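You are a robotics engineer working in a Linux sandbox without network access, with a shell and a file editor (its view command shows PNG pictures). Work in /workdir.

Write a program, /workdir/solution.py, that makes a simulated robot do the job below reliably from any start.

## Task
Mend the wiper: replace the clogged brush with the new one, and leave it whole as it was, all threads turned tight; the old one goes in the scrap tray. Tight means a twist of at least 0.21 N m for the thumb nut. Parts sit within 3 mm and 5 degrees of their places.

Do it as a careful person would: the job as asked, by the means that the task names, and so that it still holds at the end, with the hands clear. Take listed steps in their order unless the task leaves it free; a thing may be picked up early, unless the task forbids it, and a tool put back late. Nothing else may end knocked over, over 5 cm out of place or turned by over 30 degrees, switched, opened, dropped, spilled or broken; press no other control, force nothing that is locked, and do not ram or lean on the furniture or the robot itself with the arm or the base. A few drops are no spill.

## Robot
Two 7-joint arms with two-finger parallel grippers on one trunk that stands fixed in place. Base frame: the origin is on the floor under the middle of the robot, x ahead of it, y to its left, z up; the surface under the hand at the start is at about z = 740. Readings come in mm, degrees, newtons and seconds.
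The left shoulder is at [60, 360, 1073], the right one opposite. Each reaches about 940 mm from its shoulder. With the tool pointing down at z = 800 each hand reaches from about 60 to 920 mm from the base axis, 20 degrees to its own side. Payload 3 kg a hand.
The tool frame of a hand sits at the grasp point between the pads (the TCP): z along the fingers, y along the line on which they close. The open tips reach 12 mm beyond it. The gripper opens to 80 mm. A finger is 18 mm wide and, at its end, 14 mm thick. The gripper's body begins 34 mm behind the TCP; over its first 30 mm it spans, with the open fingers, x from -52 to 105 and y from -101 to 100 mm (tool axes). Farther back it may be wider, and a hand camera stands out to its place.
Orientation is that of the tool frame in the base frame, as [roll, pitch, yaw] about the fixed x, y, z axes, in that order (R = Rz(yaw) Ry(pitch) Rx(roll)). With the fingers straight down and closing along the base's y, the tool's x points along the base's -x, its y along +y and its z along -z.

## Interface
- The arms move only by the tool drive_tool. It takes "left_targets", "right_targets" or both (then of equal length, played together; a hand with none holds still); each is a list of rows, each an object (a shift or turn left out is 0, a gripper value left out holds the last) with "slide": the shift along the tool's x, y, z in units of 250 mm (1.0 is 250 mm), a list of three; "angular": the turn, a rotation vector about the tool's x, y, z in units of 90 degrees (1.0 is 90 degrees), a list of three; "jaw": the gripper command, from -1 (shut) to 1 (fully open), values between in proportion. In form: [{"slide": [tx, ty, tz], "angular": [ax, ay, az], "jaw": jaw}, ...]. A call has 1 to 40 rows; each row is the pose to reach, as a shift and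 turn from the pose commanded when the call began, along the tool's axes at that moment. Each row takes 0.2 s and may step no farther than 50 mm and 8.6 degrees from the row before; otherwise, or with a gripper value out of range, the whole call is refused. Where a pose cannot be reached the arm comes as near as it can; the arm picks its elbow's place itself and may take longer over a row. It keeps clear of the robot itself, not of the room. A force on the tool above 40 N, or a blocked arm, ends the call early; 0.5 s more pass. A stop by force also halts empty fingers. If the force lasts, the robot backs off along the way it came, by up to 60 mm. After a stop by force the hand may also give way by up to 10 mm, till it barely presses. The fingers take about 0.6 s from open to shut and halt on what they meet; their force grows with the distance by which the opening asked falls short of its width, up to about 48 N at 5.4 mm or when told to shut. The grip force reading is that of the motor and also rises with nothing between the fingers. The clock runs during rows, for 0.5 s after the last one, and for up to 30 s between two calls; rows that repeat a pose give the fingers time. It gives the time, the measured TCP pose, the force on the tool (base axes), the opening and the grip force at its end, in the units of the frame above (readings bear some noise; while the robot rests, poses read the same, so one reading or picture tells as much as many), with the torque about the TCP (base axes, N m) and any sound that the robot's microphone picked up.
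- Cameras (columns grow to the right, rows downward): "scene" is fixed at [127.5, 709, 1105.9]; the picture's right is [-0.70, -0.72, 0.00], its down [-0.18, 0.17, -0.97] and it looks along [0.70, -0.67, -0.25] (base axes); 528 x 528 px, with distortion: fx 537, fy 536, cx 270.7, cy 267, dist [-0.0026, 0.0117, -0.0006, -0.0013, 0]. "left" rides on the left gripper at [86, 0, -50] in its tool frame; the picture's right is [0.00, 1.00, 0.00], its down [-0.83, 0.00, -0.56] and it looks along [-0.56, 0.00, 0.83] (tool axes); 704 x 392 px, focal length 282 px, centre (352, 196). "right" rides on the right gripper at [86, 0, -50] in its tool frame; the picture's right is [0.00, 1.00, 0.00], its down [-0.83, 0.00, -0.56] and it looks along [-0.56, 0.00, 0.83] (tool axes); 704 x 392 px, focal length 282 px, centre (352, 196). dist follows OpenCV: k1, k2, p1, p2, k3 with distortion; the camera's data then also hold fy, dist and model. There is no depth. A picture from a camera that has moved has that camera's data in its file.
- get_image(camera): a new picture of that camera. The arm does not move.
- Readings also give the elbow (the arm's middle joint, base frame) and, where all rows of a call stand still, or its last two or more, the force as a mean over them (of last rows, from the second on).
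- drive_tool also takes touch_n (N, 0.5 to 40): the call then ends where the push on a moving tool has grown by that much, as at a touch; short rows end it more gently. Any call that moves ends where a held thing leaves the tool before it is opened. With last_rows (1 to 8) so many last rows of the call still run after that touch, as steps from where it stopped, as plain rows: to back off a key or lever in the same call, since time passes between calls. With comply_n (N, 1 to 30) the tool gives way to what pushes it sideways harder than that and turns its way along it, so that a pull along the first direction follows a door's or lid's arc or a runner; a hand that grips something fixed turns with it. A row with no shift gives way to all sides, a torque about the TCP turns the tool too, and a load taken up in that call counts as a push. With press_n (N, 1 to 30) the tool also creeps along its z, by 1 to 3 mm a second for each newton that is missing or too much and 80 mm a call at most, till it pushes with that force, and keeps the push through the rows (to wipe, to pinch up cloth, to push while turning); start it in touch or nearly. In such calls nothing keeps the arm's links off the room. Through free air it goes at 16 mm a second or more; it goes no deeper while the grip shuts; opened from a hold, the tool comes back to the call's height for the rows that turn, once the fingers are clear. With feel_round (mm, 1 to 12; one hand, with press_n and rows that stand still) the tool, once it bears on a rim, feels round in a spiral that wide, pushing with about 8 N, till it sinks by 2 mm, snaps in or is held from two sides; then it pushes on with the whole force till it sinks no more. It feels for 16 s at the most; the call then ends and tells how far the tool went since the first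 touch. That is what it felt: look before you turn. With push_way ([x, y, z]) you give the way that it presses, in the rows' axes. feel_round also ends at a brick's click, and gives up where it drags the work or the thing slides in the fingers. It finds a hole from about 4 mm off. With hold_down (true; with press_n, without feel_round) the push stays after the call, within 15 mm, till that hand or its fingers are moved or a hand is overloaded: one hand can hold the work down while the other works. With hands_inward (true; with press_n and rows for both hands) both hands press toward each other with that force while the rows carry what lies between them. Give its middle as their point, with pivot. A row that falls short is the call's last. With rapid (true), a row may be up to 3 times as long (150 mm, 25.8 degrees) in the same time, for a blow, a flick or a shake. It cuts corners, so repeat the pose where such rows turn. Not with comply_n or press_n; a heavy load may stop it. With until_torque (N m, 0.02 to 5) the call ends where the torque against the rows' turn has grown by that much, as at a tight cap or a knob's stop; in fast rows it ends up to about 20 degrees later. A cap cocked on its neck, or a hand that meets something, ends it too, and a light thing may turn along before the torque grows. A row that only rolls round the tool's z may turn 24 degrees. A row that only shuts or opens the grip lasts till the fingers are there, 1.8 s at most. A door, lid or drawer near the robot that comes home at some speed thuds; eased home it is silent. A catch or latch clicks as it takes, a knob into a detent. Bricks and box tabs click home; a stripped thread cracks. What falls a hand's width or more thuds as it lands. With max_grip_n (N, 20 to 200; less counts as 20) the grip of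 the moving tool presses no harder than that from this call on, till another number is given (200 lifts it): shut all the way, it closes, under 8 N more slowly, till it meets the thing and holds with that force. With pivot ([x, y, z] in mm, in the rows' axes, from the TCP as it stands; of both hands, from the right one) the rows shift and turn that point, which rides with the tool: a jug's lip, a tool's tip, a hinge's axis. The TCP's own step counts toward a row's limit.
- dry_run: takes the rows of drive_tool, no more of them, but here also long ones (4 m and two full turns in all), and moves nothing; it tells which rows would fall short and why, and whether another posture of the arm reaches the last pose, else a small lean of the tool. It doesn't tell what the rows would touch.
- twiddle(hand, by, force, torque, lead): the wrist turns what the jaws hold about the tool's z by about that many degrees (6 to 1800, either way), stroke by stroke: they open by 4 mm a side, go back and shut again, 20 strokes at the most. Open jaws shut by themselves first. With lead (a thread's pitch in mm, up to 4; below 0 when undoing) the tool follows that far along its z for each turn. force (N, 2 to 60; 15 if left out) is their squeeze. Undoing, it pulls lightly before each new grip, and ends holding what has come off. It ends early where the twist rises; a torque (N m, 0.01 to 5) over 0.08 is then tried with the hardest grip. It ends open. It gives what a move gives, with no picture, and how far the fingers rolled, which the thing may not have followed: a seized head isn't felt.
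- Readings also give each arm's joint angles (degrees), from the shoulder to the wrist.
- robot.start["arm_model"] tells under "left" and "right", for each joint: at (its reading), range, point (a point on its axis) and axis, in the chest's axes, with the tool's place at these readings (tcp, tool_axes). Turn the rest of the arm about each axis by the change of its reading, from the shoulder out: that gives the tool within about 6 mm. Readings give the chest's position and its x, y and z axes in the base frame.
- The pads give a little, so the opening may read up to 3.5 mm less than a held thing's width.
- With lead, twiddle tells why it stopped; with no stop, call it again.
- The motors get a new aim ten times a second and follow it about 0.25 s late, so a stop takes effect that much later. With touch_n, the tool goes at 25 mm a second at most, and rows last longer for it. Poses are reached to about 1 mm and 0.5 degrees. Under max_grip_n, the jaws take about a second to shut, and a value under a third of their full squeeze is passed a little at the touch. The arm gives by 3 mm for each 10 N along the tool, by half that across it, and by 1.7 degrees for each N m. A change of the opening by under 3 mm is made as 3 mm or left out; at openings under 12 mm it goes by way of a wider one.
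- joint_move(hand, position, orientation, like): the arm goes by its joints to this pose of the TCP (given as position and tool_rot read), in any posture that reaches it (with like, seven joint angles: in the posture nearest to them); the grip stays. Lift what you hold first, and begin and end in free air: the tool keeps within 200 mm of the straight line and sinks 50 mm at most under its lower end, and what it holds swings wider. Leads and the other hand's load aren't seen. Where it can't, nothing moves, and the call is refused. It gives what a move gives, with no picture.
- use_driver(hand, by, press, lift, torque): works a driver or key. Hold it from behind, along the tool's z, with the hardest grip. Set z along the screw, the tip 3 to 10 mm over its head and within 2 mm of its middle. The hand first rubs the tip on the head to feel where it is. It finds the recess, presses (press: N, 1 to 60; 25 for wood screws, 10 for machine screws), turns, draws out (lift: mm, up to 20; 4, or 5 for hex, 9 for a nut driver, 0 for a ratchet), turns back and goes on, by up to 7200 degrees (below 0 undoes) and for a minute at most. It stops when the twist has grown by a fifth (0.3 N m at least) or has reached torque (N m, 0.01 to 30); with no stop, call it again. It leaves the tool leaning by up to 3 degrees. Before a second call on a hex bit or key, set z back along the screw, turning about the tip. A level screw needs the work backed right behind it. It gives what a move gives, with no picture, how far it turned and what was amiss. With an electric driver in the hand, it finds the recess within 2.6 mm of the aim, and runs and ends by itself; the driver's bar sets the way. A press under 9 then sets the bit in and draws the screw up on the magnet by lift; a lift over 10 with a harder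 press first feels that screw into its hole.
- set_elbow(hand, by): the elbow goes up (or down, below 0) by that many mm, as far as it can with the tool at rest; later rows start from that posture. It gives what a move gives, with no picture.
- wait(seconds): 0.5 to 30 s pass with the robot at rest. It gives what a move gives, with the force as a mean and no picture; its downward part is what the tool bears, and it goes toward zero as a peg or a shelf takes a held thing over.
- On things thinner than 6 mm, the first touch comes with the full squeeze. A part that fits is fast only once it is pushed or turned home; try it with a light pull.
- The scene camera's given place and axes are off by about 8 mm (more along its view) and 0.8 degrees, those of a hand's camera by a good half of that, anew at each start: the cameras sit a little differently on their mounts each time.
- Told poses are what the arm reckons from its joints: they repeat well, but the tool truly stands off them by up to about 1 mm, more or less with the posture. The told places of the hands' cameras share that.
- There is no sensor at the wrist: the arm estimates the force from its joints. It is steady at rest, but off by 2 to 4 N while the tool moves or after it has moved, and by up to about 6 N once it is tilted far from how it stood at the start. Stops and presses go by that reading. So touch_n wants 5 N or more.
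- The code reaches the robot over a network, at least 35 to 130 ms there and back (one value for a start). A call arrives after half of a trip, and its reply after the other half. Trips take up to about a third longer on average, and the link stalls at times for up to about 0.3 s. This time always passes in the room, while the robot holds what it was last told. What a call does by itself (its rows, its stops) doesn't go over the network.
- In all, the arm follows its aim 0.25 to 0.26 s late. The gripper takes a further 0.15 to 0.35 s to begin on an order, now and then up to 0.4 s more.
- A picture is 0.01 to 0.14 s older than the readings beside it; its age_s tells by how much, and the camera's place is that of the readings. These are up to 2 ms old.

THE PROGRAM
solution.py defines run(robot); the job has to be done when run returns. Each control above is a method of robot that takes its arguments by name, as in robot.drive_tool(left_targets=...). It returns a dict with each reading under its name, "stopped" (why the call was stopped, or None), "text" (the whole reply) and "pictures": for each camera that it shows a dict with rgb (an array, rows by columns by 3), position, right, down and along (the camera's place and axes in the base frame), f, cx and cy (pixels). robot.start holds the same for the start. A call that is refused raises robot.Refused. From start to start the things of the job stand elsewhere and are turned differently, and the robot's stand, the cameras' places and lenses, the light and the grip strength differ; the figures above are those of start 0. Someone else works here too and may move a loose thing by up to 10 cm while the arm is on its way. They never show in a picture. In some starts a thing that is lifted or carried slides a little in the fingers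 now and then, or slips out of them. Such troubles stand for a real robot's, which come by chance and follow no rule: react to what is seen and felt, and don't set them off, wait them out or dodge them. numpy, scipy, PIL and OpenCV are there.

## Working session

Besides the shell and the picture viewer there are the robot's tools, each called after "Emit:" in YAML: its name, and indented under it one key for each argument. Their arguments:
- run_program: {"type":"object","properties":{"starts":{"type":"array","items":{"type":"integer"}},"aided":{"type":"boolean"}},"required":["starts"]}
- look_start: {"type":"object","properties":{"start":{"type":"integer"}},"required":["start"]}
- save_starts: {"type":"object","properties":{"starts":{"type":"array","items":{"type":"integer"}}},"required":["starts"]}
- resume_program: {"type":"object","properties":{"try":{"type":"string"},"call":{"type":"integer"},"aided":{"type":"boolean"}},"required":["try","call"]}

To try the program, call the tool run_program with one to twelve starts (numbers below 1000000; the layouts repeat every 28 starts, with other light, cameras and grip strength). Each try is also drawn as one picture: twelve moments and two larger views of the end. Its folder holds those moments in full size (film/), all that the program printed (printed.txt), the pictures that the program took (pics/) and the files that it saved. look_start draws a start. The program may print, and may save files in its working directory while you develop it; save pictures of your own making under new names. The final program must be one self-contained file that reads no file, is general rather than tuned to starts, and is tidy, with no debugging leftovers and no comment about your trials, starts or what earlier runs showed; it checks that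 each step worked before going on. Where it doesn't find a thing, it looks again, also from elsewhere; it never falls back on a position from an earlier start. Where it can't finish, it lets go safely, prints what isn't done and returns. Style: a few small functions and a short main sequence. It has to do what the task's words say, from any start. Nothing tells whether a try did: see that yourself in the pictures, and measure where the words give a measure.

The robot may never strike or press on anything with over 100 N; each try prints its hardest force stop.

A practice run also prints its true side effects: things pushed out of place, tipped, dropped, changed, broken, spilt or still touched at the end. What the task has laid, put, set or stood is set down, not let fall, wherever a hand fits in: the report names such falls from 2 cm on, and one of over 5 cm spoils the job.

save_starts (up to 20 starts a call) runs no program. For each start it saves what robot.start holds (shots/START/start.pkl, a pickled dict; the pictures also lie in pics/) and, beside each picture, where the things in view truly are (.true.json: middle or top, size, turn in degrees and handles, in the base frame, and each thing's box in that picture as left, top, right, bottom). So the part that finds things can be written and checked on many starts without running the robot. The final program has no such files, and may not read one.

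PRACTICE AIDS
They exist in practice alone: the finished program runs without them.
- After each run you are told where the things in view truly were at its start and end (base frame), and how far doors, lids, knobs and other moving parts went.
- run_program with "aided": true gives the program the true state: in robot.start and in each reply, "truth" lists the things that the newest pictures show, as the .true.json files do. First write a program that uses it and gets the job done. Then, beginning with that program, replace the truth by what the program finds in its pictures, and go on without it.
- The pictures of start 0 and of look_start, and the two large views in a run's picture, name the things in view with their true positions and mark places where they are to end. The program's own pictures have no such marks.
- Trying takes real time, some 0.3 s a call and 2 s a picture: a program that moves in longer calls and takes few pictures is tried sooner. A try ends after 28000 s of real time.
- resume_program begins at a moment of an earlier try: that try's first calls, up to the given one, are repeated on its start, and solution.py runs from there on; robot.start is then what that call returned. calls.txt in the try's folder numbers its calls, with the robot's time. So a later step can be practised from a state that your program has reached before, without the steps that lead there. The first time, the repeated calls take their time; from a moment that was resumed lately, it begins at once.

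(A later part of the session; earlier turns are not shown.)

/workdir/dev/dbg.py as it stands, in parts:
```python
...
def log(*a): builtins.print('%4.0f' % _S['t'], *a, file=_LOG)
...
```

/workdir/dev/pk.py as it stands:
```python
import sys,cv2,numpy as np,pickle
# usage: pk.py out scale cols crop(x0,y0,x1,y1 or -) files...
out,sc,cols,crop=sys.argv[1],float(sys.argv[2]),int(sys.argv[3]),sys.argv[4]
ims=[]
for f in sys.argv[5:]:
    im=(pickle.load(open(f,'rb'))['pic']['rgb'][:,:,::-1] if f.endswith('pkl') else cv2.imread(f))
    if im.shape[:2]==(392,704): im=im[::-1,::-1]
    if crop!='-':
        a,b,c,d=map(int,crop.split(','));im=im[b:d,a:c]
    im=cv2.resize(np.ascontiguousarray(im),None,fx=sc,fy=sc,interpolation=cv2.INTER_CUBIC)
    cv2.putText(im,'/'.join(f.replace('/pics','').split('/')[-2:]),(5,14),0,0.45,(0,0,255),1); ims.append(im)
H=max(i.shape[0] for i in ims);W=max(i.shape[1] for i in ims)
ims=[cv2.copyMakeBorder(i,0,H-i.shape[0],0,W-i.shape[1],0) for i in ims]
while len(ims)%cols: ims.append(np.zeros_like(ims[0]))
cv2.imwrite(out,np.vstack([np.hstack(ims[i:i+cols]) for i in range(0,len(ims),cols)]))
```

Emit:
run_program:
  starts: [0,1,6,12,19,20]
  aided: true

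```text
start 0: the program ran to its end; ended at 1031 s after 545 calls; force stops 0; side effects: none; picture: runs/015_start0/film.png
truly, at the start (base frame, mm): orange flap bar middle [766.0, 100.0, 794.0], turned -90.0 degrees; spacer bar middle [745.0, 100.0, 804.0], turned -90.0 degrees; brush middle [812.0, 374.0, 750.0], turned -83.0 degrees; spacer sleeve middle [745.0, 136.0, 832.0], turned -90.0 degrees; spacer sleeve middle [745.0, 64.0, 832.0], turned -90.0 degrees; finger guard middle [742.0, 100.0, 855.0], turned -90.0 degrees; thumb nut middle [745.0, 136.0, 855.0], turned -90.0 degrees; thumb nut middle [745.0, 64.0, 855.0], turned -90.0 degrees; clogged brush middle [729.0, 100.0, 816.0], turned -90.0 degrees; scrap top [795.0, -200.0, 744.0], turned -90.0 degrees; parts tray middle [650.0, 370.0, 746.0], turned -90.0 degrees; scrap tray middle [795.0, -200.0, 755.0], turned -90.0 degrees; wiper block middle [745.0, 100.0, 802.0], turned -90.0 degrees; spares tray middle [814.0, 374.0, 747.0], turned -86.0 degrees
truly, at the end (base frame, mm): orange flap bar middle [767.0, 91.0, 794.0], turned -122.0 degrees; spacer bar middle [749.0, 102.0, 804.0], turned -122.0 degrees; brush middle [736.0, 111.0, 816.0], turned -122.0 degrees; spacer sleeve middle [768.0, 133.0, 832.0], turned -119.0 degrees; spacer sleeve middle [730.0, 72.0, 832.0], turned -118.0 degrees; finger guard middle [746.0, 104.0, 855.0], turned -122.0 degrees; thumb nut middle [768.0, 133.0, 855.0], turned -27.0 degrees; thumb nut middle [730.0, 72.0, 855.0], turned -31.0 degrees; clogged brush middle [796.0, -200.0, 750.0], turned -90.0 degrees; scrap top [795.0, -200.0, 744.0], turned -90.0 degrees; parts tray middle [650.0, 370.0, 746.0], turned -90.0 degrees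; spares tray middle [814.0, 375.0, 747.0], turned -86.0 degrees; scrap tray middle [795.0, -200.0, 755.0], turned -90.0 degrees
1026 The wiper is mended.

start 1: the program ran to its end; ended at 608 s after 335 calls; force stops 0; side effects: none; picture: runs/015_start1/film.png
truly, at the start (base frame, mm): orange flap bar middle [766.0, 50.0, 794.0], turned -90.0 degrees; spacer bar middle [745.0, 50.0, 804.0], turned -90.0 degrees; brush middle [832.0, 363.0, 750.0], turned -100.0 degrees; spacer sleeve middle [745.0, 14.0, 832.0], turned -90.0 degrees; finger guard middle [742.0, 50.0, 855.0], turned -90.0 degrees; thumb nut middle [745.0, 86.0, 855.0], turned -90.0 degrees; thumb nut middle [745.0, 14.0, 855.0], turned -90.0 degrees; clogged brush middle [729.0, 50.0, 816.0], turned -90.0 degrees; scrap top [795.0, -250.0, 744.0], turned -90.0 degrees; scrap tray middle [795.0, -250.0, 755.0], turned -90.0 degrees; parts tray middle [650.0, 320.0, 746.0], turned -90.0 degrees; wiper block middle [745.0, 50.0, 802.0], turned -90.0 degrees; spares tray middle [833.0, 363.0, 747.0], turned -103.0 degrees
truly, at the end (base frame, mm): orange flap bar middle [751.0, 38.0, 794.0], turned -89.0 degrees; spacer bar middle [730.0, 39.0, 804.0], turned -90.0 degrees; brush middle [785.0, 372.0, 756.0], turned -105.0 degrees; spacer sleeve middle [694.0, 278.0, 754.0], turned -87.0 degrees; spacer sleeve middle [668.0, 246.0, 754.0], turned -89.0 degrees; finger guard middle [652.0, 386.0, 757.0], turned -89.0 degrees; thumb nut middle [637.0, 280.0, 752.0], turned 68.0 degrees; thumb nut middle [606.0, 245.0, 752.0], turned -12.0 degrees; clogged brush middle [796.0, -250.0, 750.0], turned -90.0 degrees; scrap top [795.0, -250.0, 744.0], turned -90.0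 degrees; parts tray middle [650.0, 324.0, 746.0], turned -89.0 degrees; spares tray middle [838.0, 370.0, 747.0], turned -105.0 degrees; scrap tray middle [795.0, -250.0, 755.0], turned -90.0 degrees
488 Trouble: the new brush slipped out of the fingers.
516 Trouble: something is in the way of the fingers at the new brush.
543 Trouble: something is in the way of the fingers at the new brush.
570 Trouble: something is in the way of the fingers at the new brush.
598 Trouble: something is in the way of the fingers at the new brush.
598 Stopped: it failed five times. Not done: put on the new brush; put on the spacer sleeve; put on the spacer sleeve; put on the finger guard; put on the thumb nut

start 6: the program ran to its end; ended at 949 s after 545 calls; force stops 0; side effects: none; picture: runs/015_start6/film.png
truly, at the start (base frame, mm): orange flap bar middle [766.0, -50.0, 794.0], turned -90.0 degrees; spacer bar middle [745.0, -50.0, 804.0], turned -90.0 degrees; brush middle [861.0, 214.0, 750.0], turned -63.0 degrees; spacer sleeve middle [745.0, -14.0, 832.0], turned -90.0 degrees; finger guard middle [742.0, -50.0, 855.0], turned -90.0 degrees; thumb nut middle [745.0, -14.0, 855.0], turned -90.0 degrees; thumb nut middle [745.0, -86.0, 855.0], turned -90.0 degrees; clogged brush middle [729.0, -50.0, 816.0], turned -90.0 degrees; scrap top [795.0, -350.0, 744.0], turned -90.0 degrees; scrap tray middle [795.0, -350.0, 755.0], turned -90.0 degrees; parts tray middle [650.0, 220.0, 746.0], turned -90.0 degrees; wiper block middle [745.0, -50.0, 802.0], turned -90.0 degrees; spares tray middle [862.0, 215.0, 747.0], turned -66.0 degrees
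truly, at the end (base frame, mm): orange flap bar middle [766.0, -52.0, 794.0], turned -100.0 degrees; spacer bar middle [745.0, -49.0, 804.0], turned -100.0 degrees; brush middle [730.0, -45.0, 816.0], turned -100.0 degrees; spacer sleeve middle [739.0, -84.0, 832.0], turned -96.0 degrees; finger guard middle [742.0, -47.0, 855.0], turned -100.0 degrees; thumb nut middle [751.0, -13.0, 855.0], turned 28.0 degrees; thumb nut middle [739.0, -84.0, 855.0], turned -14.0 degrees; clogged brush middle [796.0, -351.0, 750.0], turned -90.0 degrees; scrap top [795.0, -351.0, 744.0], turned -90.0 degrees; parts tray middle [650.0, 220.0, 746.0], turned -90.0 degrees; scrap tray middle [795.0, -351.0, 755.0], turned -90.0 degrees
944 The wiper is mended.

start 12: the program ran to its end; ended at 910 s after 530 calls; force stops 0; side effects: none; picture: runs/015_start12/film.png
truly, at the start (base frame, mm): orange flap bar middle [766.0, 0.0, 794.0], turned -90.0 degrees; spacer bar middle [745.0, 0.0, 804.0], turned -90.0 degrees; brush middle [852.0, 299.0, 750.0], turned -60.0 degrees; finger guard middle [742.0, 0.0, 855.0], turned -90.0 degrees; thumb nut middle [745.0, 36.0, 855.0], turned -90.0 degrees; thumb nut middle [745.0, -36.0, 855.0], turned -90.0 degrees; clogged brush middle [729.0, 0.0, 816.0], turned -90.0 degrees; scrap top [795.0, -300.0, 744.0], turned -90.0 degrees; parts tray middle [650.0, 270.0, 746.0], turned -90.0 degrees; scrap tray middle [795.0, -300.0, 755.0], turned -90.0 degrees; wiper block middle [745.0, 0.0, 802.0], turned -90.0 degrees
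truly, at the end (base frame, mm): orange flap bar middle [767.0, -1.0, 794.0], turned -96.0 degrees; spacer bar middle [746.0, 1.0, 804.0], turned -96.0 degrees; brush middle [730.0, 2.0, 816.0], turned -96.0 degrees; spacer sleeve middle [742.0, -36.0, 832.0], turned -101.0 degrees; finger guard middle [743.0, 0.0, 855.0], turned -96.0 degrees; thumb nut middle [750.0, 36.0, 855.0], turned 19.0 degrees; thumb nut middle [743.0, -36.0, 855.0], turned 14.0 degrees; clogged brush middle [795.0, -300.0, 750.0], turned -90.0 degrees; scrap top [795.0, -300.0, 744.0], turned -90.0 degrees; parts tray middle [651.0, 272.0, 746.0], turned -90.0 degrees; scrap tray middle [795.0, -300.0, 755.0], turned -90.0 degrees; spares tray middle [853.0, 300.0, 747.0], turned -63.0 degrees
904 The wiper is mended.

start 19: the program ran to its end; ended at 937 s after 521 calls; force stops 0; side effects: none; picture: runs/015_start19/film.png
truly, at the start (base frame, mm): orange flap bar middle [766.0, -50.0, 794.0], turned -90.0 degrees; spacer bar middle [745.0, -50.0, 804.0], turned -90.0 degrees; brush middle [849.0, 198.0, 750.0], turned -80.0 degrees; spacer sleeve middle [745.0, -14.0, 832.0], turned -90.0 degrees; spacer sleeve middle [745.0, -86.0, 832.0], turned -90.0 degrees; finger guard middle [742.0, -50.0, 855.0], turned -90.0 degrees; thumb nut middle [745.0, -14.0, 855.0], turned -90.0 degrees; thumb nut middle [745.0, -86.0, 855.0], turned -90.0 degrees; clogged brush middle [729.0, -50.0, 816.0], turned -90.0 degrees; scrap top [795.0, -350.0, 744.0], turned -90.0 degrees; parts tray middle [650.0, 220.0, 746.0], turned -90.0 degrees; spares tray middle [850.0, 199.0, 747.0], turned -83.0 degrees; wiper block middle [745.0, -50.0, 802.0], turned -90.0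 degrees
truly, at the end (base frame, mm): orange flap bar middle [775.0, -50.0, 794.0], turned -97.0 degrees; spacer bar middle [754.0, -47.0, 804.0], turned -97.0 degrees; brush middle [739.0, -45.0, 816.0], turned -97.0 degrees; spacer sleeve middle [758.0, -11.0, 832.0], turned -97.0 degrees; spacer sleeve middle [750.0, -82.0, 832.0], turned -98.0 degrees; finger guard middle [751.0, -47.0, 855.0], turned -96.0 degrees; thumb nut middle [759.0, -11.0, 855.0], turned -12.0 degrees; thumb nut middle [750.0, -83.0, 855.0], turned 18.0 degrees; clogged brush middle [795.0, -351.0, 750.0], turned -90.0 degrees; scrap top [795.0, -352.0, 744.0], turned -90.0 degrees; parts tray middle [650.0, 220.0, 746.0], turned -90.0 degrees; scrap tray middle [795.0, -352.0, 755.0], turned -90.0 degrees
932 The wiper is mended.

start 20: the program ran to its end; ended at 1017 s after 559 calls; force stops 0; side effects: none; picture: runs/015_start20/film.png
truly, at the start (base frame, mm): orange flap bar middle [766.0, -100.0, 794.0], turned -90.0 degrees; spacer bar middle [745.0, -100.0, 804.0], turned -90.0 degrees; brush middle [824.0, 182.0, 750.0], turned -78.0 degrees; spacer sleeve middle [745.0, -136.0, 832.0], turned -90.0 degrees; finger guard middle [742.0, -100.0, 855.0], turned -90.0 degrees; thumb nut middle [745.0, -64.0, 855.0], turned -90.0 degrees; thumb nut middle [745.0, -136.0, 855.0], turned -90.0 degrees; clogged brush middle [729.0, -100.0, 816.0], turned -90.0 degrees; scrap top [795.0, -400.0, 744.0], turned -90.0 degrees; scrap tray middle [795.0, -400.0, 755.0], turned -90.0 degrees; parts tray middle [650.0, 170.0, 746.0], turned -90.0 degrees; spares tray middle [826.0, 183.0, 747.0], turned -81.0 degrees; wiper block middle [745.0, -100.0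, 802.0], turned -90.0 degrees
truly, at the end (base frame, mm): orange flap bar middle [769.0, -100.0, 794.0], turned -93.0 degrees; spacer bar middle [748.0, -99.0, 804.0], turned -93.0 degrees; brush middle [732.0, -98.0, 816.0], turned -93.0 degrees; spacer sleeve middle [746.0, -135.0, 832.0], turned -93.0 degrees; finger guard middle [744.0, -100.0, 855.0], turned -93.0 degrees; thumb nut middle [749.0, -63.0, 855.0], turned -7.0 degrees; thumb nut middle [745.0, -135.0, 855.0], turned 27.0 degrees; clogged brush middle [793.0, -394.0, 750.0], turned -90.0 degrees; scrap top [795.0, -393.0, 744.0], turned -90.0 degrees; scrap tray middle [795.0, -393.0, 755.0], turned -90.0 degrees; parts tray middle [650.0, 172.0, 746.0], turned -90.0 degrees
1012 The wiper is mended.
```

```bash
cd /workdir; wc -l runs/015_start*/log.txt; sed -E 's/ +/ /g; s/\[ /[/g; s/the force on the tool changed by as much as was asked.*.\] F/TOUCH F/' runs/015_start0/log.txt | cut -c1-190 | sed -n '1,75p'
```

```text
   262 runs/015_start0/log.txt
   149 runs/015_start1/log.txt
   249 runs/015_start12/log.txt
   248 runs/015_start19/log.txt
   270 runs/015_start20/log.txt
   250 runs/015_start6/log.txt
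  1428 total
 11 #2 survey wiper OK [0.64 0.62 0.35] [743.11 102.68 741.87 0.35] err [-1.9 2.7 1.9]
 11 #2 survey new brush OK [0.7 0.4 0.39] [822.55 371.04 743.73 7.06] err [-4.8 -4.9 -0.3]
 11 #2 survey parts tray OK [0.72 0.66 0.56] [648. 366.38 739.64 -0.3 ] err [-2. -3.6 -0.4]
 11 #2 survey scrap tray OK [0.86 0.71 0.65] [795.76 -196.61 741.96 0.82] err [0.8 3.4 2. ]
 11 #2 survey spares tray OK [0.87 0.74 0.59] [801.37 367.54 742.04 3.85] err [-12.6 -6.5 2. ]
 37 #7 calibrate>calibrate>track>sight wiper OK [0.69] [745.74 101.24 740.55 0.38] err [0.7 1.2 0.6]
 37 mount right [1.87 3.49 -4.27 0.25 -0.65 0.15]
 62 #12 calibrate>calibrate>track>sight wiper OK [0.7] [743.32 98.94 739.76 -0.11] err [-1.7 -1.1 -0.2]
 62 mount left [3.57 1.92 9.08 -0.1 0.34 -0.47]
 62 ===== remove thumb nut 36
 68 #13 take>approach>track>sight wiper OK [0.7] [744.87 99.84 739.63 -0.07] err [-0.1 -0.2 -0.4]
 68 #13 gauge thumb nut 0.64 106.74 tcp [-1.59 -0.78 153.3 ]
 81 #14 take>unscrew>spin>check_nut>track>sight wiper OK [0.64] [745.09 99.9 739.83 -0.12] err [0.1 -0.1 -0.2]
 81 #14 gauge thumb nut 0.66 108.15 tcp [0.14 -0.65 121.79]
 94 #15 take>unscrew>spin>check_nut>track>sight wiper OK [0.66] [745.03 100.03 739.94 -0.14] err [0. 0. -0.1]
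 94 #15 gauge thumb nut 0.65 109.28 tcp [0.06 0.16 122.09]
 108 #16 take>unscrew>spin>check_nut>track>sight wiper OK [0.63] [744.91 99.91 739.98 -0.15] err [-0.1 -0.1 -0. ]
 108 #16 gauge thumb nut 0.63 110.38 tcp [0.33 0.16 123.84]
 120 #17 take>unscrew>spin>check_nut>track>sight wiper OK [0.68] [744.91 100.16 739.72 -0.08] err [-0.1 0.2 -0.3]
 120 #17 gauge thumb nut 0.64 111.55 tcp [-0.46 -0.03 125.06]
 132 #18 take>unscrew>spin>check_nut>track>sight wiper OK [0.64] [744.75 100.13 739.76 -0.09] err [-0.2 0.1 -0.2]
 132 #18 gauge thumb nut 0.64 112.64 tcp [0.62 -0.1 126.48]
 145 #19 take>unscrew>spin>check_nut>track>sight wiper OK [0.65] [744.72 100.21 739.83 -0.07] err [-0.3 0.2 -0.2]
 145 #19 gauge thumb nut 0.70 113.78 tcp [-0.23 -0.65 126.71]
 158 #20 take>unscrew>spin>check_nut>track>sight wiper OK [0.63] [744.47 100.41 740. -0.16] err [-0.5 0.4 -0. ]
 158 #20 gauge thumb nut 0.65 114.30 tcp [-0.25 0.2 128.33]
 160 go take [744.58 136.38 868.81] off [0.38 -0.39 0.11 0.14 -0.2 0.11] F [-0.6, -2.7, -0.9] str 632
 163 go take [744.3 135.9 886.6] off [-0.7 -0.49 -0.3 0. 0. 0. ] F [-0.2, -1.5, -3.0] str 633
 167 #21 lay grip thumb nut 0.66 [-0.85 0.14 0.44 -0. 0.2 0.02] rel F [-0.6, -1.2, -2.2]
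 167 #21 lay>track>sight parts tray OK [0.8] [648.72 370.99 739.13 -0.03] err [-1.3 1. -0.9]
 170 #22 lay grip thumb nut 0.66 [-0.89 0.18 0.68 0.01 -1.52 0.34] rel F [0.0, -1.5, -2.0]
 172 >> ['stopped in row 4 (left hand): TOUCH F [-1.4, -2.0, 0.2] at [632.6, 325.9, 758.8] w 26.9
 176 #23 lay>track>sight thumb nut OK [0.77] [633.39 325.98 742.99 0.18] err [0.4 -0. -1. ]
 176 ===== remove thumb nut -36
 181 #24 take>approach>track>sight wiper OK [0.72] [744.57 100.33 739.78 0.04] err [-0.4 0.3 -0.2]
 181 #24 gauge thumb nut 0.64 106.84 tcp [0.29 0.72 153.69]
 196 #25 take>unscrew>spin>check_nut>track>sight wiper OK [0.69] [744.63 99.27 739.86 -0.1 ] err [-0.4 -0.7 -0.1]
 196 #25 gauge thumb nut 0.74 107.88 tcp [0.38 0.87 121.13]
 209 #26 take>unscrew>spin>check_nut>track>sight wiper OK [0.68] [744.57 98.97 739.79 -0.11] err [0.6 -1. -0.2]
 209 #26 gauge thumb nut 0.77 109.03 tcp [-0.17 0.47 122.35]
 222 #27 take>unscrew>spin>check_nut>track>sight wiper OK [0.62] [744.76 98.87 739.91 -0.06] err [0.8 -1.1 -0.1]
 222 #27 gauge thumb nut 0.75 110.10 tcp [0.21 -0.14 124.18]
 235 #28 take>unscrew>spin>check_nut>track>sight wiper OK [0.6] [744.8 99.05 739.8 -0.02] err [0.8 -0.9 -0.2]
 235 #28 gauge thumb nut 0.76 111.29 tcp [-0.46 -0.4 124.13]
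 248 #29 take>unscrew>spin>check_nut>track>sight wiper OK [0.62] [744.94 99.09 739.76 -0.03] err [0.9 -0.9 -0.2]
 248 #29 gauge thumb nut 0.77 112.49 tcp [-0.13 0.16 125.55]
 261 #30 take>unscrew>spin>check_nut>track>sight wiper OK [0.67] [745.11 99.2 739.9 -0.19] err [0.1 -0.8 -0.1]
 261 #30 gauge thumb nut 0.77 113.71 tcp [0.24 -0.22 127.21]
 274 #31 take>unscrew>spin>check_nut>track>sight wiper OK [0.73] [745.29 99.43 739.81 -0.34] err [0.3 -0.6 -0.2]
 274 #31 gauge thumb nut 0.78 114.44 tcp [-0.25 -0.08 127.77]
 286 #32 take>unscrew>spin>check_nut>track>sight wiper OK [0.75] [745.24 99.97 739.81 -0.36] err [0.2 -0. -0.2]
 286 #32 gauge thumb nut 0.79 114.66 tcp [-0.27 -0.55 129.31]
 290 go take [745.02 63.95 868.96] off [-0.18 0.16 -0.14 -0.16 -0.11 -0.09] F [-0.7, -3.0, -0.6] str 658
 293 go take [745.2 64.1 886.34] off [-0.2 -0.1 -0.46 0. 0.1 0. ] F [-0.9, -2.2, -1.6] str 658
 298 #33 lay grip thumb nut 0.65 [0.72 0.16 0.33 -0. 0.5 0.05] rel F [-1.0, -2.3, -0.7]
 298 #33 lay>track>sight parts tray OK [0.82] [650.82 370.63 739.05 0.07] err [0.8 0.6 -1. ]
 300 #34 lay grip thumb nut 0.65 [0.68 0.17 0.35 -0. 0.46 0.03] rel F [-0.1, -2.1, -1.6]
 303 >> ['stopped in row 4 (left hand): TOUCH F [-0.5, -1.7, -1.1] at [607.1, 290.1, 758.7] w 27.2
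 306 #35 lay>track>sight thumb nut OK [0.75] [606.46 290.39 743.23 -1.34] err [0.5 0.4 -0.8]
 306 ===== remove finger guard 0
 312 #36 take>approach>track>sight wiper OK [0.72] [745.01 100.11 739.73 -0.14] err [0. 0.1 -0.3]
 312 #36 gauge finger guard 0.82 102.20 tcp [-30.98 0.26 161.28]
 315 go take [713.52 100.16 862.93] off [-0.21 0.02 0.3 -0.04 -0.19 -0.19] F [0.8, -2.5, -1.0] str 601
 318 go take [713.5 100.2 892.5] off [-0.72 -0.1 -0.46 -0. 0. 0. ] F [-1.2, -0.7, -2.3] str 602
 323 #37 lay grip finger guard 0.88 [0.21 -0.19 -0.54 0.14 0.33 -0.48] rel F [-1.3, -1.5, -0.3]
 323 #37 lay>track>sight parts tray OK [0.84] [650.27 369.64 737.12 -0.12] err [0.3 -0.4 -2.9]
 326 #38 lay grip finger guard 0.87 [0.21 -0.21 -0.58 0.13 0.37 -0.58] rel F [-0.1, -0.6, -0.5]
 328 go lay [623.68 431.79 763.41] off [0.7 -0.13 -1.47 -0.17 -0.13 -0.01] F [-2.1, -2.0, -0.1] str 496
 331 #39 lay>track>sight finger guard OK [0.89] [655.72 431.58 743.63 0.19] err [-0.3 -0.4 -0.4]
 331 ===== remove spacer sleeve 36
 337 #40 take>approach>track>sight wiper OK [0.67] [744.67 100.11 739.77 -0.18] err [-0.3 0.1 -0.2]
 337 #40 gauge spacer sleeve 0.81 81.77 tcp [0.6 0.07 153. ]
 340 go take [744.79 136.09 836.54] off [0.39 0.51 0.85 -0.18 -0.11 0.11] F [-0.1, -1.3, -0.7] str 633
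 344 go take [744.5 136.4 886.53] off [0.2 -0. -0.27 -0. 0. 0. ] F [-0.4, -0.7, -1.5] str 632
 348 #41 lay grip spacer sleeve 0.64 [0.47 0.19 -0.92 0. -0.99 0.02] rel F [-0.5, -2.3, -1.8]
```

```bash
cd /workdir; cat > dev/lg.sh <<'E'
#!/bin/bash
# lg.sh run from to [max]
sed -n "/$2/,/$3/p" runs/$1/log.txt | sed -E "s/ +/ /g; s/\[ /[/g; s/\['stopped in row [0-9]+ \((l|r)[a-z]+ hand\): the force on the tool changed by as much as was asked.*\] F/TOUCH F/; s/>track>sight//; s/[a-z_]+>//g; s/(thumb|spacer|finger) //; s/stopped: the twist at the wrist rose to the torque asked for/TORQUE/; s/\.([0-9])[0-9]/.\1/g4; s/ rel F/ F/; s/'//g" | cut -c1-170 | head -${4:-60}
E
dev/lg.sh 015_start0 "install thumb nut 36" "END" 90 | grep -v "^ *[0-9]* go"
```

```text
 557 ===== install nut 36
 563 #76 approach nut OK [0.76] [633.39 325.98 742.8 0.1] err [0.4 -0. -1.1]
 574 #77 hover grip nut 0.64 [0.61 0.16 -0.8 -0. 0.5 0.2] rel [-1.7 -0.4 147.2 -0.3 0.4 -0.2] F [-0.6, -2.4, -0.2]
 574 #77 hover wiper OK [0.67] [744.61 99.66 739.9 -0.0] err [-0.4 -0.3 -0.1]
 576 #78 hover grip nut 0.65 [0.47 0.19 -0.7 -0. 0.5 0.2] rel [0.3 0. 127.9 0.0 0.3 -0.2] F [-0.9, -1.6, -0.1]
 576 #78 sight wiper OK [0.63] [744.71 99.64 740.2 -0.0] err [-0.3 -0.4 0.2]
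 579 #79 put_on grip nut 0.67 [1.45 0.18 -1. -0. 0.8 -0.0] rel [-0.4 0.6 114.2 0.0 0.6 0.0] F [-2.0, -2.3, 2.8]
 584 #80 approach wiper OK [0.68] [744.73 99.99 740.1 -0.0] err [-0.3 -0. 0.2]
 584 #80 gauge nut 0.64 114.01 tcp [-0.18 -1.2 153.5]
 599 #81 check_nut wiper OK [0.7] [744.81 99.15 739.61 0.0] err [-0.2 -0.9 -0.4]
 599 #81 gauge nut 0.73 113.55 tcp [0.4 1.51 128.7]
 612 #82 check_nut wiper OK [0.59] [744.91 99.32 739.5 -0.0] err [-0.1 -0.7 -0.4]
 612 #82 gauge nut 0.76 112.20 tcp [-0.7 -0.71 128.0]
 625 #83 check_nut wiper OK [0.7] [744.65 99.58 738.89 -0.0] err [-0.3 -0.4 -1.1]
 625 #83 gauge nut 0.74 111.99 tcp [0.22 0.4 127.3]
 638 #84 check_nut wiper OK [0.57] [744.33 99.84 737.9 -0.3] err [-0.7 -0.2 -2. ]
 638 #84 gauge nut 0.74 111.83 tcp [-0.09 -0.4 128.3]
 650 #85 check_nut wiper no [0.46]
 650 #85 check_nut wiper OK [0.46] [744.06 98.67 737.2 -0.3] err [-0.9 -1.3 -2.7]
 650 #85 gauge nut 0.73 111.61 tcp [0.42 1.1 126.6]
 664 #86 check_nut wiper no [0.44]
 664 #86 check_nut wiper OK [0.44] [742.76 98.18 736.6 -1.8] err [-1.2 -1.8 -3.4]
 664 #86 gauge nut 0.73 111.39 tcp [0.57 0.3 126.3]
 678 #87 check_nut wiper no [0.42]
 678 #87 check_nut wiper OK [0.42] [745.76 98.82 735.9 0.8] err [0.8 -1.2 -4.1]
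 678 #87 gauge nut 0.74 111.17 tcp [-1.09 -0.6 126.4]
 693 #88 check_nut wiper no [0.46]
 693 #88 check_nut wiper OK [0.46] [746.64 100.59 735.7 -0.2] err [0.6 -0.4 -4.3]
 693 #88 gauge nut 0.76 111.09 tcp [-2.08 -1.7 126.6]
 706 #89 check_nut wiper no [0.47]
 706 #89 check_nut wiper OK [0.47] [746.98 100.32 736.0 -2.0] err [1. -0.7 -3.9]
 706 #89 gauge nut 0.75 110.95 tcp [-1.42 0.1 124.9]
 720 #90 check_nut wiper no [0.45]
 720 #90 check_nut wiper OK [0.45] [747.12 101.51 736.0 -3.1] err [0.1 -1.5 -3.9]
 720 #90 gauge nut 0.74 110.80 tcp [-0.62 -1.1 125.2]
 734 #91 check_nut wiper no [0.45]
 734 #91 check_nut wiper OK [0.45] [747.4 102.07 736.22 -4.8] err [0.4 -0.9 -3.8]
 734 #91 gauge nut 0.75 110.63 tcp [-1.45 -0.3 125.5]
 747 #92 check_nut wiper no [0.43]
 747 #92 check_nut wiper OK [0.43] [747.67 102.59 736.3 -6.7] err [0.7 -1.4 -3.7]
 747 #92 gauge nut 0.75 110.46 tcp [-1.73 -0.7 124.7]
 761 #93 check_nut wiper no [0.47]
 761 #93 check_nut wiper OK [0.47] [749.02 103.84 736.2 -9.3] err [1. -0.2 -3.8]
 761 #93 gauge nut 0.73 110.38 tcp [-2.55 -0.5 125.0]
 775 #94 check_nut wiper no [0.4]
 775 #94 check_nut wiper no [0.4]
 781 #95 check_nut wiper OK [0.66] [748.76 105.29 738.9 -13.9] err [-0.2 -0.7 -1. ]
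 785 #96 approach wiper OK [0.63] [748.39 105.51 739.1 -14.1] err [-0.6 -0.5 -0.8]
 785 #96 gauge nut 0.65 107.39 tcp [-0.02 -0.0 153.3]
 802 >> [fingers rolled: 22.0, strokes: 2, TORQUE] F [-1.3, -1.6, -0.3] at [757.8, 140.9, 861.1] w 41.6
 803 #97 check_nut wiper OK [0.68] [748.44 105.69 739.6 -14.3 ] err [-0.6 -0.3 -0.3]
 803 #97 gauge nut 0.68 107.41 tcp [0.52 0.4 121.3]
 819 >> [fingers rolled: 31.0, strokes: 2, TORQUE] F [-0.6, -1.0, -0.1] at [756.9, 139.5, 861.6] w 41.6
 820 #98 check_nut wiper OK [0.69] [747.96 105.67 739.4 -14.3] err [-1. -0.3 -0.5]
 820 #98 gauge nut 0.71 107.29 tcp [0.06 -0.6 121.9]
 820 ===== install nut -36
 825 #99 approach nut OK [0.74] [606.65 290.49 743. -2.8] err [0.6 0.5 -1. ]
 837 #100 hover grip nut 0.66 [0.66 0.15 -1.1 0. 0.2 -0. ] rel [-1.1 0.1 146.3 0.2 0.1 0.3] F [0.0, -1.7, -0.3]
 837 #100 hover wiper OK [0.7] [748.67 105.93 739.04 -13.9] err [-0.3 -0.1 -1. ]
 840 #101 hover grip nut 0.63 [0.3 0.15 -0.94 -0. 0.0 -0.0] rel [0.6 -0.8 128.2 -0.2 -0.4 0. ] F [-1.4, -0.7, 0.4]
 840 #101 sight wiper OK [0.68] [748.55 105.67 739.3 -13.9] err [-0.4 -0.3 -0.6]
 842 #102 hover grip nut 0.62 [0.16 0.14 -0.8 -0. 0. -0.0] rel [0.2 -0.0 127.4 -0.1 0.2 -0.1] F [-1.0, -2.5, 0.2]
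 842 #102 sight wiper OK [0.69] [748.71 105.65 739.3 -14. ] err [-0.3 -0.3 -0.7]
 845 #103 put_on grip nut 0.65 [0.29 0.12 -0.9 -0. 0.2 -0.0] rel [-0.0 0.1 114.9 -0.1 0.4 -0.0] F [-0.6, -1.2, 3.4]
 850 #104 approach wiper OK [0.71] [748.65 105.44 739.5 -13.9 ] err [-0.3 -0.6 -0.5]
 850 #104 gauge nut 0.65 114.79 tcp [0.68 0.1 153.3]
 864 #105 check_nut wiper OK [0.71] [748.88 105.9 738.6 -13.97] err [-0.1 -0.1 -1.4]
 864 #105 gauge nut 0.71 114.43 tcp [-0.15 -0.8 129.9]
 877 #106 check_nut wiper OK [0.61] [748.54 106.05 739.1 -14.0] err [0.5 0. -0.8]
 877 #106 gauge nut 0.70 112.91 tcp [0.2 0.07 128.1]
 889 #107 check_nut wiper OK [0.6] [748.43 106.13 739.26 -14.1] err [0.4 0.1 -0.7]
 889 #107 gauge nut 0.69 111.82 tcp [0.29 0.0 127.9]
 902 #108 check_nut wiper OK [0.61] [748.11 105.91 739.1 -14.3] err [0.1 -0.1 -0.8]
 902 #108 gauge nut 0.69 110.49 tcp [0.33 0.0 125.9]
 915 #109 check_nut wiper OK [0.62] [747.97 106.14 739.2 -14.4] err [-0. 0.1 -0.7]
 915 #109 gauge nut 0.70 109.45 tcp [0.29 0.0 125.6 ]
 928 #110 check_nut wiper OK [0.6] [747.38 105.9 739.31 -14.66] err [0.4 -0.1 -0.7]
 928 #110 gauge nut 0.70 108.16 tcp [0.48 -0. 123.5]
 941 #111 check_nut wiper OK [0.68] [747.91 105.49 738.7 -16.2] err [0.9 0.5 -1.3]
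 941 #111 gauge nut 0.69 108.04 tcp [0.59 0.1 123.4]
 951 #112 check_nut wiper OK [0.7] [748.04 105.83 738.84 -18.1] err [0. 0.8 -1.2]
 951 #112 gauge nut 0.67 107.95 tcp [0.96 0.4 122. ]
 960 #113 check_nut wiper OK [0.69] [748.33 105.05 738.8 -21.8] err [0.3 0.1 -1.2]
```

```bash
cd /workdir; dev/lg.sh 015_start0 "install thumb nut -36" "END" 90 | grep -v "^ *[0-9]* go" | tail -16; for s in 6 12 19 20; do echo; echo == $s; dev/lg.sh 015_start$s "install thumb nut 36" "END" 200 | awk '/check_nut wiper OK/{match($0,/\] \[.*\] err/); split(substr($0,RSTART+3,RLENGTH-8),a," "); w=a[3]"/"a[4]} /gauge/{printf "%s(%s) ",$6,w} /rolled/{printf "\n  TW %s %s %s ",$5,$7,$8} /=====/{printf "\n"}'; done
```

```text
 978 #115 check_nut wiper OK [0.71] [748.93 104.13 739.0 -28.2] err [-0.1 0.1 -1. ]
 978 #115 gauge nut 0.64 107.70 tcp [1.4 0.23 122.0]
 984 #116 check_nut wiper OK [0.71] [748.99 103.81 739.3 -29.7] err [-0. 0.8 -0.6]
 984 #116 gauge nut 0.65 107.55 tcp [1. 0.21 122.1]
 990 #117 check_nut wiper OK [0.73] [749.06 102.99 739.2 -31.0] err [0.1 -0. -0.7]
 990 #117 gauge nut 0.64 107.45 tcp [0.72 0.7 122. ]
 996 #118 check_nut wiper OK [0.75] [749.22 102.74 739.3 -31.6] err [0.2 0.7 -0.7]
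 996 #118 gauge nut 0.64 107.37 tcp [-0.28 -0.0 121.6]
1010 >> [fingers rolled: 1.0, strokes: 2, TORQUE] F [-0.6, -1.9, -0.2] at [729.6, 71.7, 860.9] w 41.6
1011 #119 check_nut wiper OK [0.73] [749.04 102.5 739.6 -31.74] err [0. 0.5 -0.4]
1011 #119 gauge nut 0.61 107.28 tcp [-0.14 -0.0 121.5]
1025 >> [fingers rolled: 1.0, strokes: 2, TORQUE] F [-1.5, -2.2, -0.4] at [729.7, 71.7, 860.9] w 41.6
1026 #120 check_nut wiper OK [0.71] [748.92 102.51 739.8 -31.7] err [-0.1 0.5 -0.2]
1026 #120 gauge nut 0.61 107.25 tcp [-0.06 0.0 121.4]
1026 PRINT The wiper is mended.
1031 END cpu 56

== 6

114.14() 113.87(739.44/0.2) 113.68(738.5/-0.2) 113.53(737.52/-0.3) 112.75(737.9/-0.1) 112.45(737.41/-0.0) 107.93(739.0/-1.6) 107.47(739.53/-1.9) 107.28(739.8/-2.5) 
  TW 22.0, 2, TORQUE] 107.32(739.5/-2.4) 
  TW 22.0, 2, TORQUE] 107.34(739.3/-2.4) 
115.03(739.3/-2.4) 113.93(738.86/-2.3) 112.80(738.9/-2.3) 111.50(739.2/-2.36) 110.44(739.0/-2.4) 109.16(739.1/-2.4) 108.02(739.1/-2.49) 107.47(738.9/-2.5) 107.43(738.96/-3.59) 107.44(739.0/-4.6) 107.40(739.0/-5.6) 107.40(738.73/-6.9) 107.40(739.07/-7.8) 107.38(739.2/-8.71) 107.33(738.9/-9.5) 
  TW 2.0, 2, TORQUE] 107.37(739.0/-9.5) 
  TW 2.0, 2, TORQUE] 107.38(739.2/-9.5) 
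== 12

114.15() 113.74(739.1/-0.2) 113.38(738.3/-0.5) 113.21(737.1/-0.6) 112.97(736.6/-0.7) 112.71(736.5/-0.2) 112.36(735.7/-1.8) 112.14(735.1/-1.8) 107.30(738.7/-5.7) 
  TW 1.0, 2, TORQUE] 107.21(738.9/-6.0) 
  TW 1.0, 2, TORQUE] 107.17(739.1/-6.0) 
114.60(739.1/-6.0) 114.09(739.5/-6.0) 112.57(739.5/-5.9) 111.49(739.43/-5.9) 110.43(739.3/-5.9) 109.22(739.6/-5.8) 107.93(739.8/-5.8) 107.56(739.5/-5.7) 107.32(739.5/-6.2) 
  TW 11.0, 2, TORQUE] 107.15(739.9/-6.1) 
  TW 10.0, 2, TORQUE] 107.13(740.02/-6.0) 
== 19

114.05() 113.72(739.5/0.2) 112.23(739.8/-0.1) 111.17(739.8/-0.0) 110.68(739.83/0.0) 110.16(739.7/-0.6) 110.32(739.8/-3.6) 107.02(739.7/-6.7) 
  TW 60.0, 2] F 107.01(739.6/-6.4) 
  TW 2.0, 2, TORQUE] 107.01(739.7/-6.6) 
  TW 2.0, 2, TORQUE] 107.02(739.6/-6.7) 
114.27(739.6/-6.7) 113.42(739.8/-6.7) 112.18(739.7/-6.7) 111.10(739.8/-6.7) 109.85(740.0/-6.6) 108.67(739.9/-6.7) 107.51(739.8/-6.7) 107.38(739.6/-6.8) 
  TW 60.0, 1] F 107.22(739.86/-6.7) 
  TW 60.0, 2] F 107.02(739.6/-6.5) 
  TW 1.0, 2, TORQUE] 106.87(739.85/-6.6) 
  TW 2.0, 2, TORQUE] 106.81(739.9/-6.4) 
== 20

114.29() 113.88(739.5/0.1) 113.24(739.38/0.2) 112.38(739.5/0.2) 110.11(739.4/0.0) 109.22(739.3/0.2) 108.51(739.2/0.3) 107.70(739.2/-1.5) 107.38(739.19/-2.8) 
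  TW 1.0, 2, TORQUE] 107.17(739.2/-2.6) 
  TW 1.0, 2, TORQUE] 107.07(739.3/-2.6) 
114.28(739.3/-2.6) 113.55(739.3/-2.5) 112.25(739.4/-2.4) 111.19(739.71/-2.4) 110.01(739.4/-2.47) 108.83(739.5/-2.4) 107.73(739.5/-2.4) 107.53(739.4/-2.4) 107.20(739.1/-2.4) 
  TW 21.0, 2, TORQUE] 107.00(739.38/-2.3) 
  TW 60.0, 3] F 107.11(739.4/-2.5) 
  TW 1.0, 2, TORQUE] 107.03(739.36/-2.4) 
  TW 60.0, 3] F 107.16(739.16/-2.5) 
  TW 60.0, 3] F 107.21(739.2/-2.6) 
  TW 1.0, 2, TORQUE] 107.08(739.4/-2.3) 
  TW 1.0, 2, TORQUE] 107.06(739.4/-2.3) 
```

```bash
cd /workdir; dev/lg.sh 015_start1 "remove finger guard" "END" 120 | cut -c1-150
```

```text
 351 ===== remove guard 0
 357 #40 approach wiper OK [0.65] [729.17 38.23 738.8 0.3] err [0.2 0.2 -1.1]
 357 #40 gauge guard 0.77 102.25 tcp [-31.28 -0.5 160.5]
 360 go take [697.68 38.05 862.14] off [-0.0 0.4 -0.1 0.1 0. -0.0] F [1.8, -0.1, -0.8] str 608
 363 go take [697.3 38.1 892.05] off [0.32 -0.6 0.42 0. -0.1 -0. ] F [-0.1, -0.5, -2.1] str 608
 368 #41 lay grip guard 0.83 [0.28 -0.13 0.2 -0.0 0.0 -0.3] F [-0.5, 0.4, -2.0]
 368 #41 lay parts tray OK [0.85] [649.45 321.36 735.9 0.0] err [-0.6 1.4 -4.1]
 370 #42 lay grip guard 0.83 [0.32 -0.16 0.1 -0.0 0.1 -0.5] F [-0.5, -1.6, -2.5]
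 373 >> TOUCH F [0.4, -1.6, -2.4] at [623.1, 383.7, 764.5] w 4.4
 376 #43 lay guard OK [0.87] [654.32 383.9 742.46 0.1] err [-0.7 -0.1 -1.5]
 376 ===== remove sleeve 36
 382 #44 approach wiper OK [0.67] [729.34 38.35 738.6 0.2] err [0.3 0.4 -1.4]
 382 #44 gauge sleeve 0.71 81.91 tcp [0.14 -0.0 154.3]
 385 go take [729.19 74.35 835.56] off [1.2 -0.2 1.9 0.2 0.1 0.1 ] F [-0.3, -0.5, -0.3] str 640
 389 go take [728.2 74.5 883.89] off [0.1 0.2 -0.11 -0. 0.1 -0. ] F [1.0, -1.4, -3.5] str 639
 394 #45 lay grip sleeve 0.61 [-0.17 0. -2.01 -0. -1.0 -0.0] F [0.1, -0.6, -2.7]
 394 #45 lay parts tray OK [0.81] [648.22 321.16 738.2 -0.0] err [-1.8 1.2 -1.7]
 396 #46 lay grip sleeve 0.67 [-0.03 0.03 -2.1 -0. -0.9 -0.0] F [1.7, 1.0, -1.6]
 398 go lay [693.11 276.07 754.83] off [-0.2 -0.3 -0.9 0.2 -0.0 0.2] F [0.5, -0.3, 2.5] str 565
 402 #47 lay sleeve OK [0.81] [694.05 277.93 742.6 -0.2] err [0. -0.1 -1.4]
 402 ===== remove sleeve -36
 407 #48 approach wiper OK [0.65] [728.99 38.18 739.1 0.4 ] err [-0. 0.2 -0.9]
 407 #48 gauge sleeve 0.74 81.62 tcp [-0.56 0.1 153.3]
 410 go take [729.25 2.18 835.76] off [-0.3 -0.2 -0.5 -0. 0.1 0. ] F [-0.1, 1.6, -1.4] str 672
 414 go take [729.7 2. 886.78] off [0.2 -0.1 0.18 -0. 0. 0. ] F [1.4, -0.6, -2.5] str 672
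 418 #49 lay grip sleeve 0.62 [0.37 0.03 0.2 -0. -1.1 -0.0] F [1.7, 0.5, -1.9]
 418 #49 lay parts tray OK [0.81] [650.38 325.46 738.5 0.9 ] err [0.4 1.5 -1.5]
 421 #50 lay grip sleeve 0.67 [0.48 0.01 0.1 -0. -0.9 -0.0] F [-1.5, -2.1, -1.7]
 423 go lay [667.12 245.71 757.58] off [-0.2 0.0 -0.8 0.0 -0.1 0.0] F [1.0, -1.5, -1.1] str 544
 427 #51 lay sleeve OK [0.82] [667.5 245.87 742.76 2.6] err [-0.5 -0.1 -1.2]
 427 ===== remove clogged brush 0
 437 go approach [699.51 37.97 915. ] off [-1.25 -0.6 2.8 -0.3 -0.1 -0.2] F [-0.6, -0.1, 1.2] str 610
 439 #52 approach wiper no [0.45]
 439 #52 approach wiper OK [0.45 0.45 0.27] [729.5 38.1 738.8 0.2] err [0.6 0.2 -1.1]
 439 #52 gauge clogged brush 0.63 70.71 tcp [-30.07 -0.5 154.3]
 444 go take [700.07 38.06 824.87] off [-0.5 -0.1 -0.5 0.0 -0.0 -0.0] F [0.2, -0.4, 2.5] str 615
 449 go take [700.2 38.3 886.69] off [-0.19 0.4 0.23 0. 0. -0. ] F [0.7, -1.0, -0.4] str 611
 456 #53 lay grip clogged brush 0.79 [-0.24 0.1 0.25 -0.1 0.0 -0.1] F [0.5, -1.8, -0.9]
 456 #53 lay scrap tray OK [0.85] [795.95 -249.9 741.99 0.0] err [1. 0.1 2. ]
 458 #54 lay grip clogged brush 0.92 [-0.17 0.14 0.1 -0.0 0.1 0.0] F [-0.3, 0.2, 1.1]
 461 go lay [781.54 -249.78 757.69] off [0.6 0.0 -1.4 0.2 0.0 0.0] F [2.2, -0.7, 2.2] str 597
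 464 #55 lay clogged brush OK [0.91] [811.22 -249.91 743.7 -0.0] err [-0.3 0.1 -0.2]
 464 ===== install new brush 0
 480 #56 approach new brush OK [0.93] [846.62 359.36 742.6 -10.0] err [-0.6 -0.9 -1.4]
 483 go take [817.58 364.51 757.94] off [-0.2 -0.2 -0.1 0.5 -0.1 0.0] F [-0.2, 1.0, 1.5] str 623
 486 go take [817.4 364.7 778. ] off [-1.4 0.4 2.26 0. -0.1 0. ] F [0.8, 0.5, -3.5] str 619
 488 >> [stopped in row 4 (left hand): the held thing left the tool; the commanded pose is now the measured one] F [1.6, 0.1, -2.5] at [817.0, 364.8, 
 488 PRINT Trouble: the new brush slipped out of the fingers.
 496 #57 recover wiper OK [0.68] [729.05 38.6 738.79 0.3] err [0.1 0.6 -1.2]
 498 #58 gauge new brush 0.15 False tcp [-39.02 0.07 189.6]
 502 #59 sight new brush no [0.]
 502 #59 sight new brush OK [0.75 0.6 0.44] [793.35 362. 742.0 -15.1] err [0.4 -1. -8.9]
 514 #60 approach new brush OK [0.9] [793.36 362.14 743.56 -15.2] err [0.4 -0.8 -7.4]
 516 >> TOUCH F [2.4, 0.6, 0.6] at [765.6, 369.7, 766.4] w 65.6
 516 PRINT Trouble: something is in the way of the fingers at the new brush.
 527 #61 recover wiper OK [0.66] [728.97 38.62 739.0 0.3] err [-0. 0.6 -0.9]
 528 #62 gauge new brush 0.17 False tcp [-41.61 0.62 191.4]
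 531 #63 sight new brush OK [0.72] [794.2 363.23 743.15 -15.2 ] err [-0.8 0.2 -7.8]
 540 #64 approach new brush OK [0.9] [794.6 363.06 743.88 -15.21] err [-0.4 0.1 -7.1]
 543 >> TOUCH F [0.7, -0.6, -0.2] at [766.8, 371.2, 766.2] w 65.6
 543 PRINT Trouble: something is in the way of the fingers at the new brush.
 554 #65 recover wiper OK [0.7] [728.91 38.33 738.97 0.3] err [-0.1 0.3 -1. ]
 555 #66 gauge new brush 0.21 False tcp [-39.47 0.41 190.4]
 558 go recover [745.6 363.06 923.96] off [-0.1 -0.56 -2.4 -0.1 -0.1 0.1 ] F [0.4, -1.2, 0.1] str 600
 559 #67 sight new brush OK [0.72] [796.16 365.43 743.3 -15.2] err [-0.8 0.4 -7.7]
 568 #68 approach new brush OK [0.9] [796.44 364.93 743.99 -15.3] err [-0.5 -0.1 -7. ]
 570 >> TOUCH F [1.3, -0.8, -1.9] at [768.4, 372.6, 766.4] w 65.8
 570 PRINT Trouble: something is in the way of the fingers at the new brush.
 581 #69 recover wiper OK [0.68] [728.94 38.4 738.8 0.38] err [-0.1 0.4 -1.2]
 582 #70 gauge new brush 0.20 False tcp [-39.68 0.34 191.0]
 586 #71 sight new brush OK [0.75] [798.48 368.64 743.4 -14.6] err [-0.5 0.7 -6.6]
 595 #72 approach new brush OK [0.91] [798.68 367.87 744.0 -14.7] err [-0.3 -0.1 -5.9]
 598 >> TOUCH F [1.2, 0.6, -1.5] at [770.8, 375.9, 766.6] w 65.6
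 598 PRINT Trouble: something is in the way of the fingers at the new brush.
 598 PRINT Stopped: it failed five times. Not done: put on the new brush; put on the sleeve; put on the spacer sleeve; put on the finger guard; put on
 608 END cpu 36
```

```bash
cd /workdir; dev/lg.sh 015_start1 "remove thumb nut 36" "remove finger" 120 | cut -c1-130 | grep -v " go " | awk 'NR<6 || NR>12' | head -64; python dev/pk.py /tmp/a.png 0.75 2 - runs/015_start1/p0{56,59,60,64}_*.pkl; grep -n "" runs/015_start1/calls.txt | sed -n '268,280p' | cut -c1-160
```

```text
 62 ===== remove nut 36
 67 #13 approach wiper OK [0.62] [744.74 49.9 738.68 -0.0] err [-0.3 -0.1 -1.3]
 67 #13 gauge nut 0.59 106.81 tcp [0.1 0.4 153.7]
 82 #14 check_nut wiper OK [0.64] [744.82 50.11 738.9 -0.0] err [-0.2 0.1 -1.1]
 82 #14 gauge nut 0.61 108.07 tcp [0.21 -0.7 121.3]
 135 #18 gauge nut 0.61 112.65 tcp [0. -0.35 125.5]
 148 #19 check_nut wiper OK [0.6] [744.43 50.02 738.67 -0.0] err [-0.6 0. -1.3]
 148 #19 gauge nut 0.64 113.88 tcp [0.36 0.3 127.2]
 161 #20 check_nut wiper OK [0.6] [744.26 49.96 738.84 -0.1 ] err [-0.7 -0. -1.2]
 161 #20 gauge nut 0.63 114.35 tcp [-0.35 -0.2 128.7]
 171 #21 lay grip nut 0.65 [-0.13 0.03 -0.3 0. 0.4 -0.0] F [0.9, -1.5, -1.1]
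 171 #21 lay parts tray OK [0.83] [650.35 321.12 738.2 0.0] err [0.3 1.1 -1.8]
 173 #22 lay grip nut 0.65 [-0.18 0.06 -0.1 0. -0.7 0.0] F [0.3, 1.2, -1.7]
 179 #23 lay nut OK [0.72] [636.32 276.33 742.1 1.7] err [0.3 0.3 -1.9]
 179 ===== remove nut -36
 184 #24 approach wiper OK [0.65] [744.48 50.23 738.8 0.1] err [-0.5 0.2 -1.2]
 184 #24 gauge nut 0.60 106.74 tcp [0.38 0.5 154.5]
 199 #25 check_nut wiper OK [0.61] [744.83 48.43 738.7 -0.5] err [-0.2 -1.6 -1.2]
 199 #25 gauge nut 0.71 107.33 tcp [0.49 1.6 120.8]
 212 #26 check_nut wiper OK [0.56] [744.43 46.58 738.8 -0.6 ] err [-0.6 -3.4 -1.1]
 212 #26 gauge nut 0.71 107.86 tcp [0.2 1.08 121.7]
 224 #27 check_nut wiper no [0.51]
 224 #27 check_nut wiper OK [0.51] [744.02 45.68 738.7 -0.4] err [0. -4.3 -1.3]
 224 #27 gauge nut 0.66 108.34 tcp [0.62 1.3 122.2]
 238 #28 check_nut wiper no [0.48]
 238 #28 check_nut wiper OK [0.48] [743.29 43.52 738.9 -0.5] err [-0.7 -6.5 -1. ]
 238 #28 gauge nut 0.60 108.52 tcp [0.88 2.3 123.5]
 251 #29 check_nut wiper no [0.52]
 251 #29 check_nut wiper OK [0.52] [741.76 41.66 738.7 -2.0] err [-0.2 -6.3 -1.3]
 251 #29 gauge nut 0.59 109.24 tcp [2.51 1.8 122.8]
 264 #30 check_nut wiper no [0.53]
 264 #30 check_nut wiper OK [0.53] [740.49 40.7 738.84 -3.0] err [-0.5 -6.3 -1.2]
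 264 #30 gauge nut 0.59 109.54 tcp [1.14 0.7 123.5 ]
 277 #31 check_nut wiper no [0.53]
 277 #31 check_nut wiper OK [0.53] [739.55 39.59 738.6 -4.3] err [-0.4 -6.4 -1.3]
 277 #31 gauge nut 0.61 110.59 tcp [1.71 1.5 123.5]
 291 #32 check_nut wiper no [0.51]
 291 #32 check_nut wiper OK [0.51 0.18 0.16] [737.9 38.3 738.8 -5.6] err [-0. -6.7 -1.2]
 291 #32 gauge nut 0.64 111.45 tcp [2.82 1.2 125.1 ]
 305 #33 check_nut wiper no [0.29]
 305 #33 check_nut wiper no [0.29]
 311 #34 check_nut wiper no [0.45]
 311 #34 check_nut wiper OK [0.59 0.45 0.28] [728.4 38.7 739.5 0.4] err [-0.5 0.7 -0.4]
 316 #35 approach wiper OK [0.64] [729. 38.36 739.48 0.4] err [0. 0.4 -0.5]
 316 #35 gauge nut 0.66 113.67 tcp [-0.05 0.7 153.3]
 331 #36 check_nut wiper OK [0.7] [729.88 37.68 738.95 0.2] err [0.9 -0.3 -1. ]
 331 #36 gauge nut 0.76 114.26 tcp [-0.98 0.6 128.3 ]
 342 #37 lay grip nut 0.65 [0.69 0.02 0.3 0. 0.3 -0.0] F [1.6, -0.5, -1.5]
 342 #37 lay parts tray OK [0.82] [650.1 321.35 738.34 -0.0] err [0.1 1.4 -1.7]
 345 #38 lay grip nut 0.63 [0.63 0.02 0.3 0. 0.3 -0.0] F [-0.5, -0.4, -2.5]
 347 >> TOUCH F [1.9, -0.8, -1.9] at [606.1, 240.9, 757.6] w 26.6
 351 #39 lay nut OK [0.73] [604.6 241.74 742.26 -0.1 ] err [-0.4 -0.3 -1.7]
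 351 ===== remove guard 0
268:268 500.8 s drive_tool
269:269 501.9 s wait
270:270 502.0 s get_image
271:271 508.5 s drive_tool
272:272 510.5 s drive_tool
273:273 512.5 s drive_tool
274:274 513.6 s wait
275:275 513.6 s get_image
276:276 514.6 s drive_tool
277:277 516.5 s drive_tool
278:278 517.7 s drive_tool
279:279 519.1 s drive_tool
280:280 523.7 s drive_tool
```

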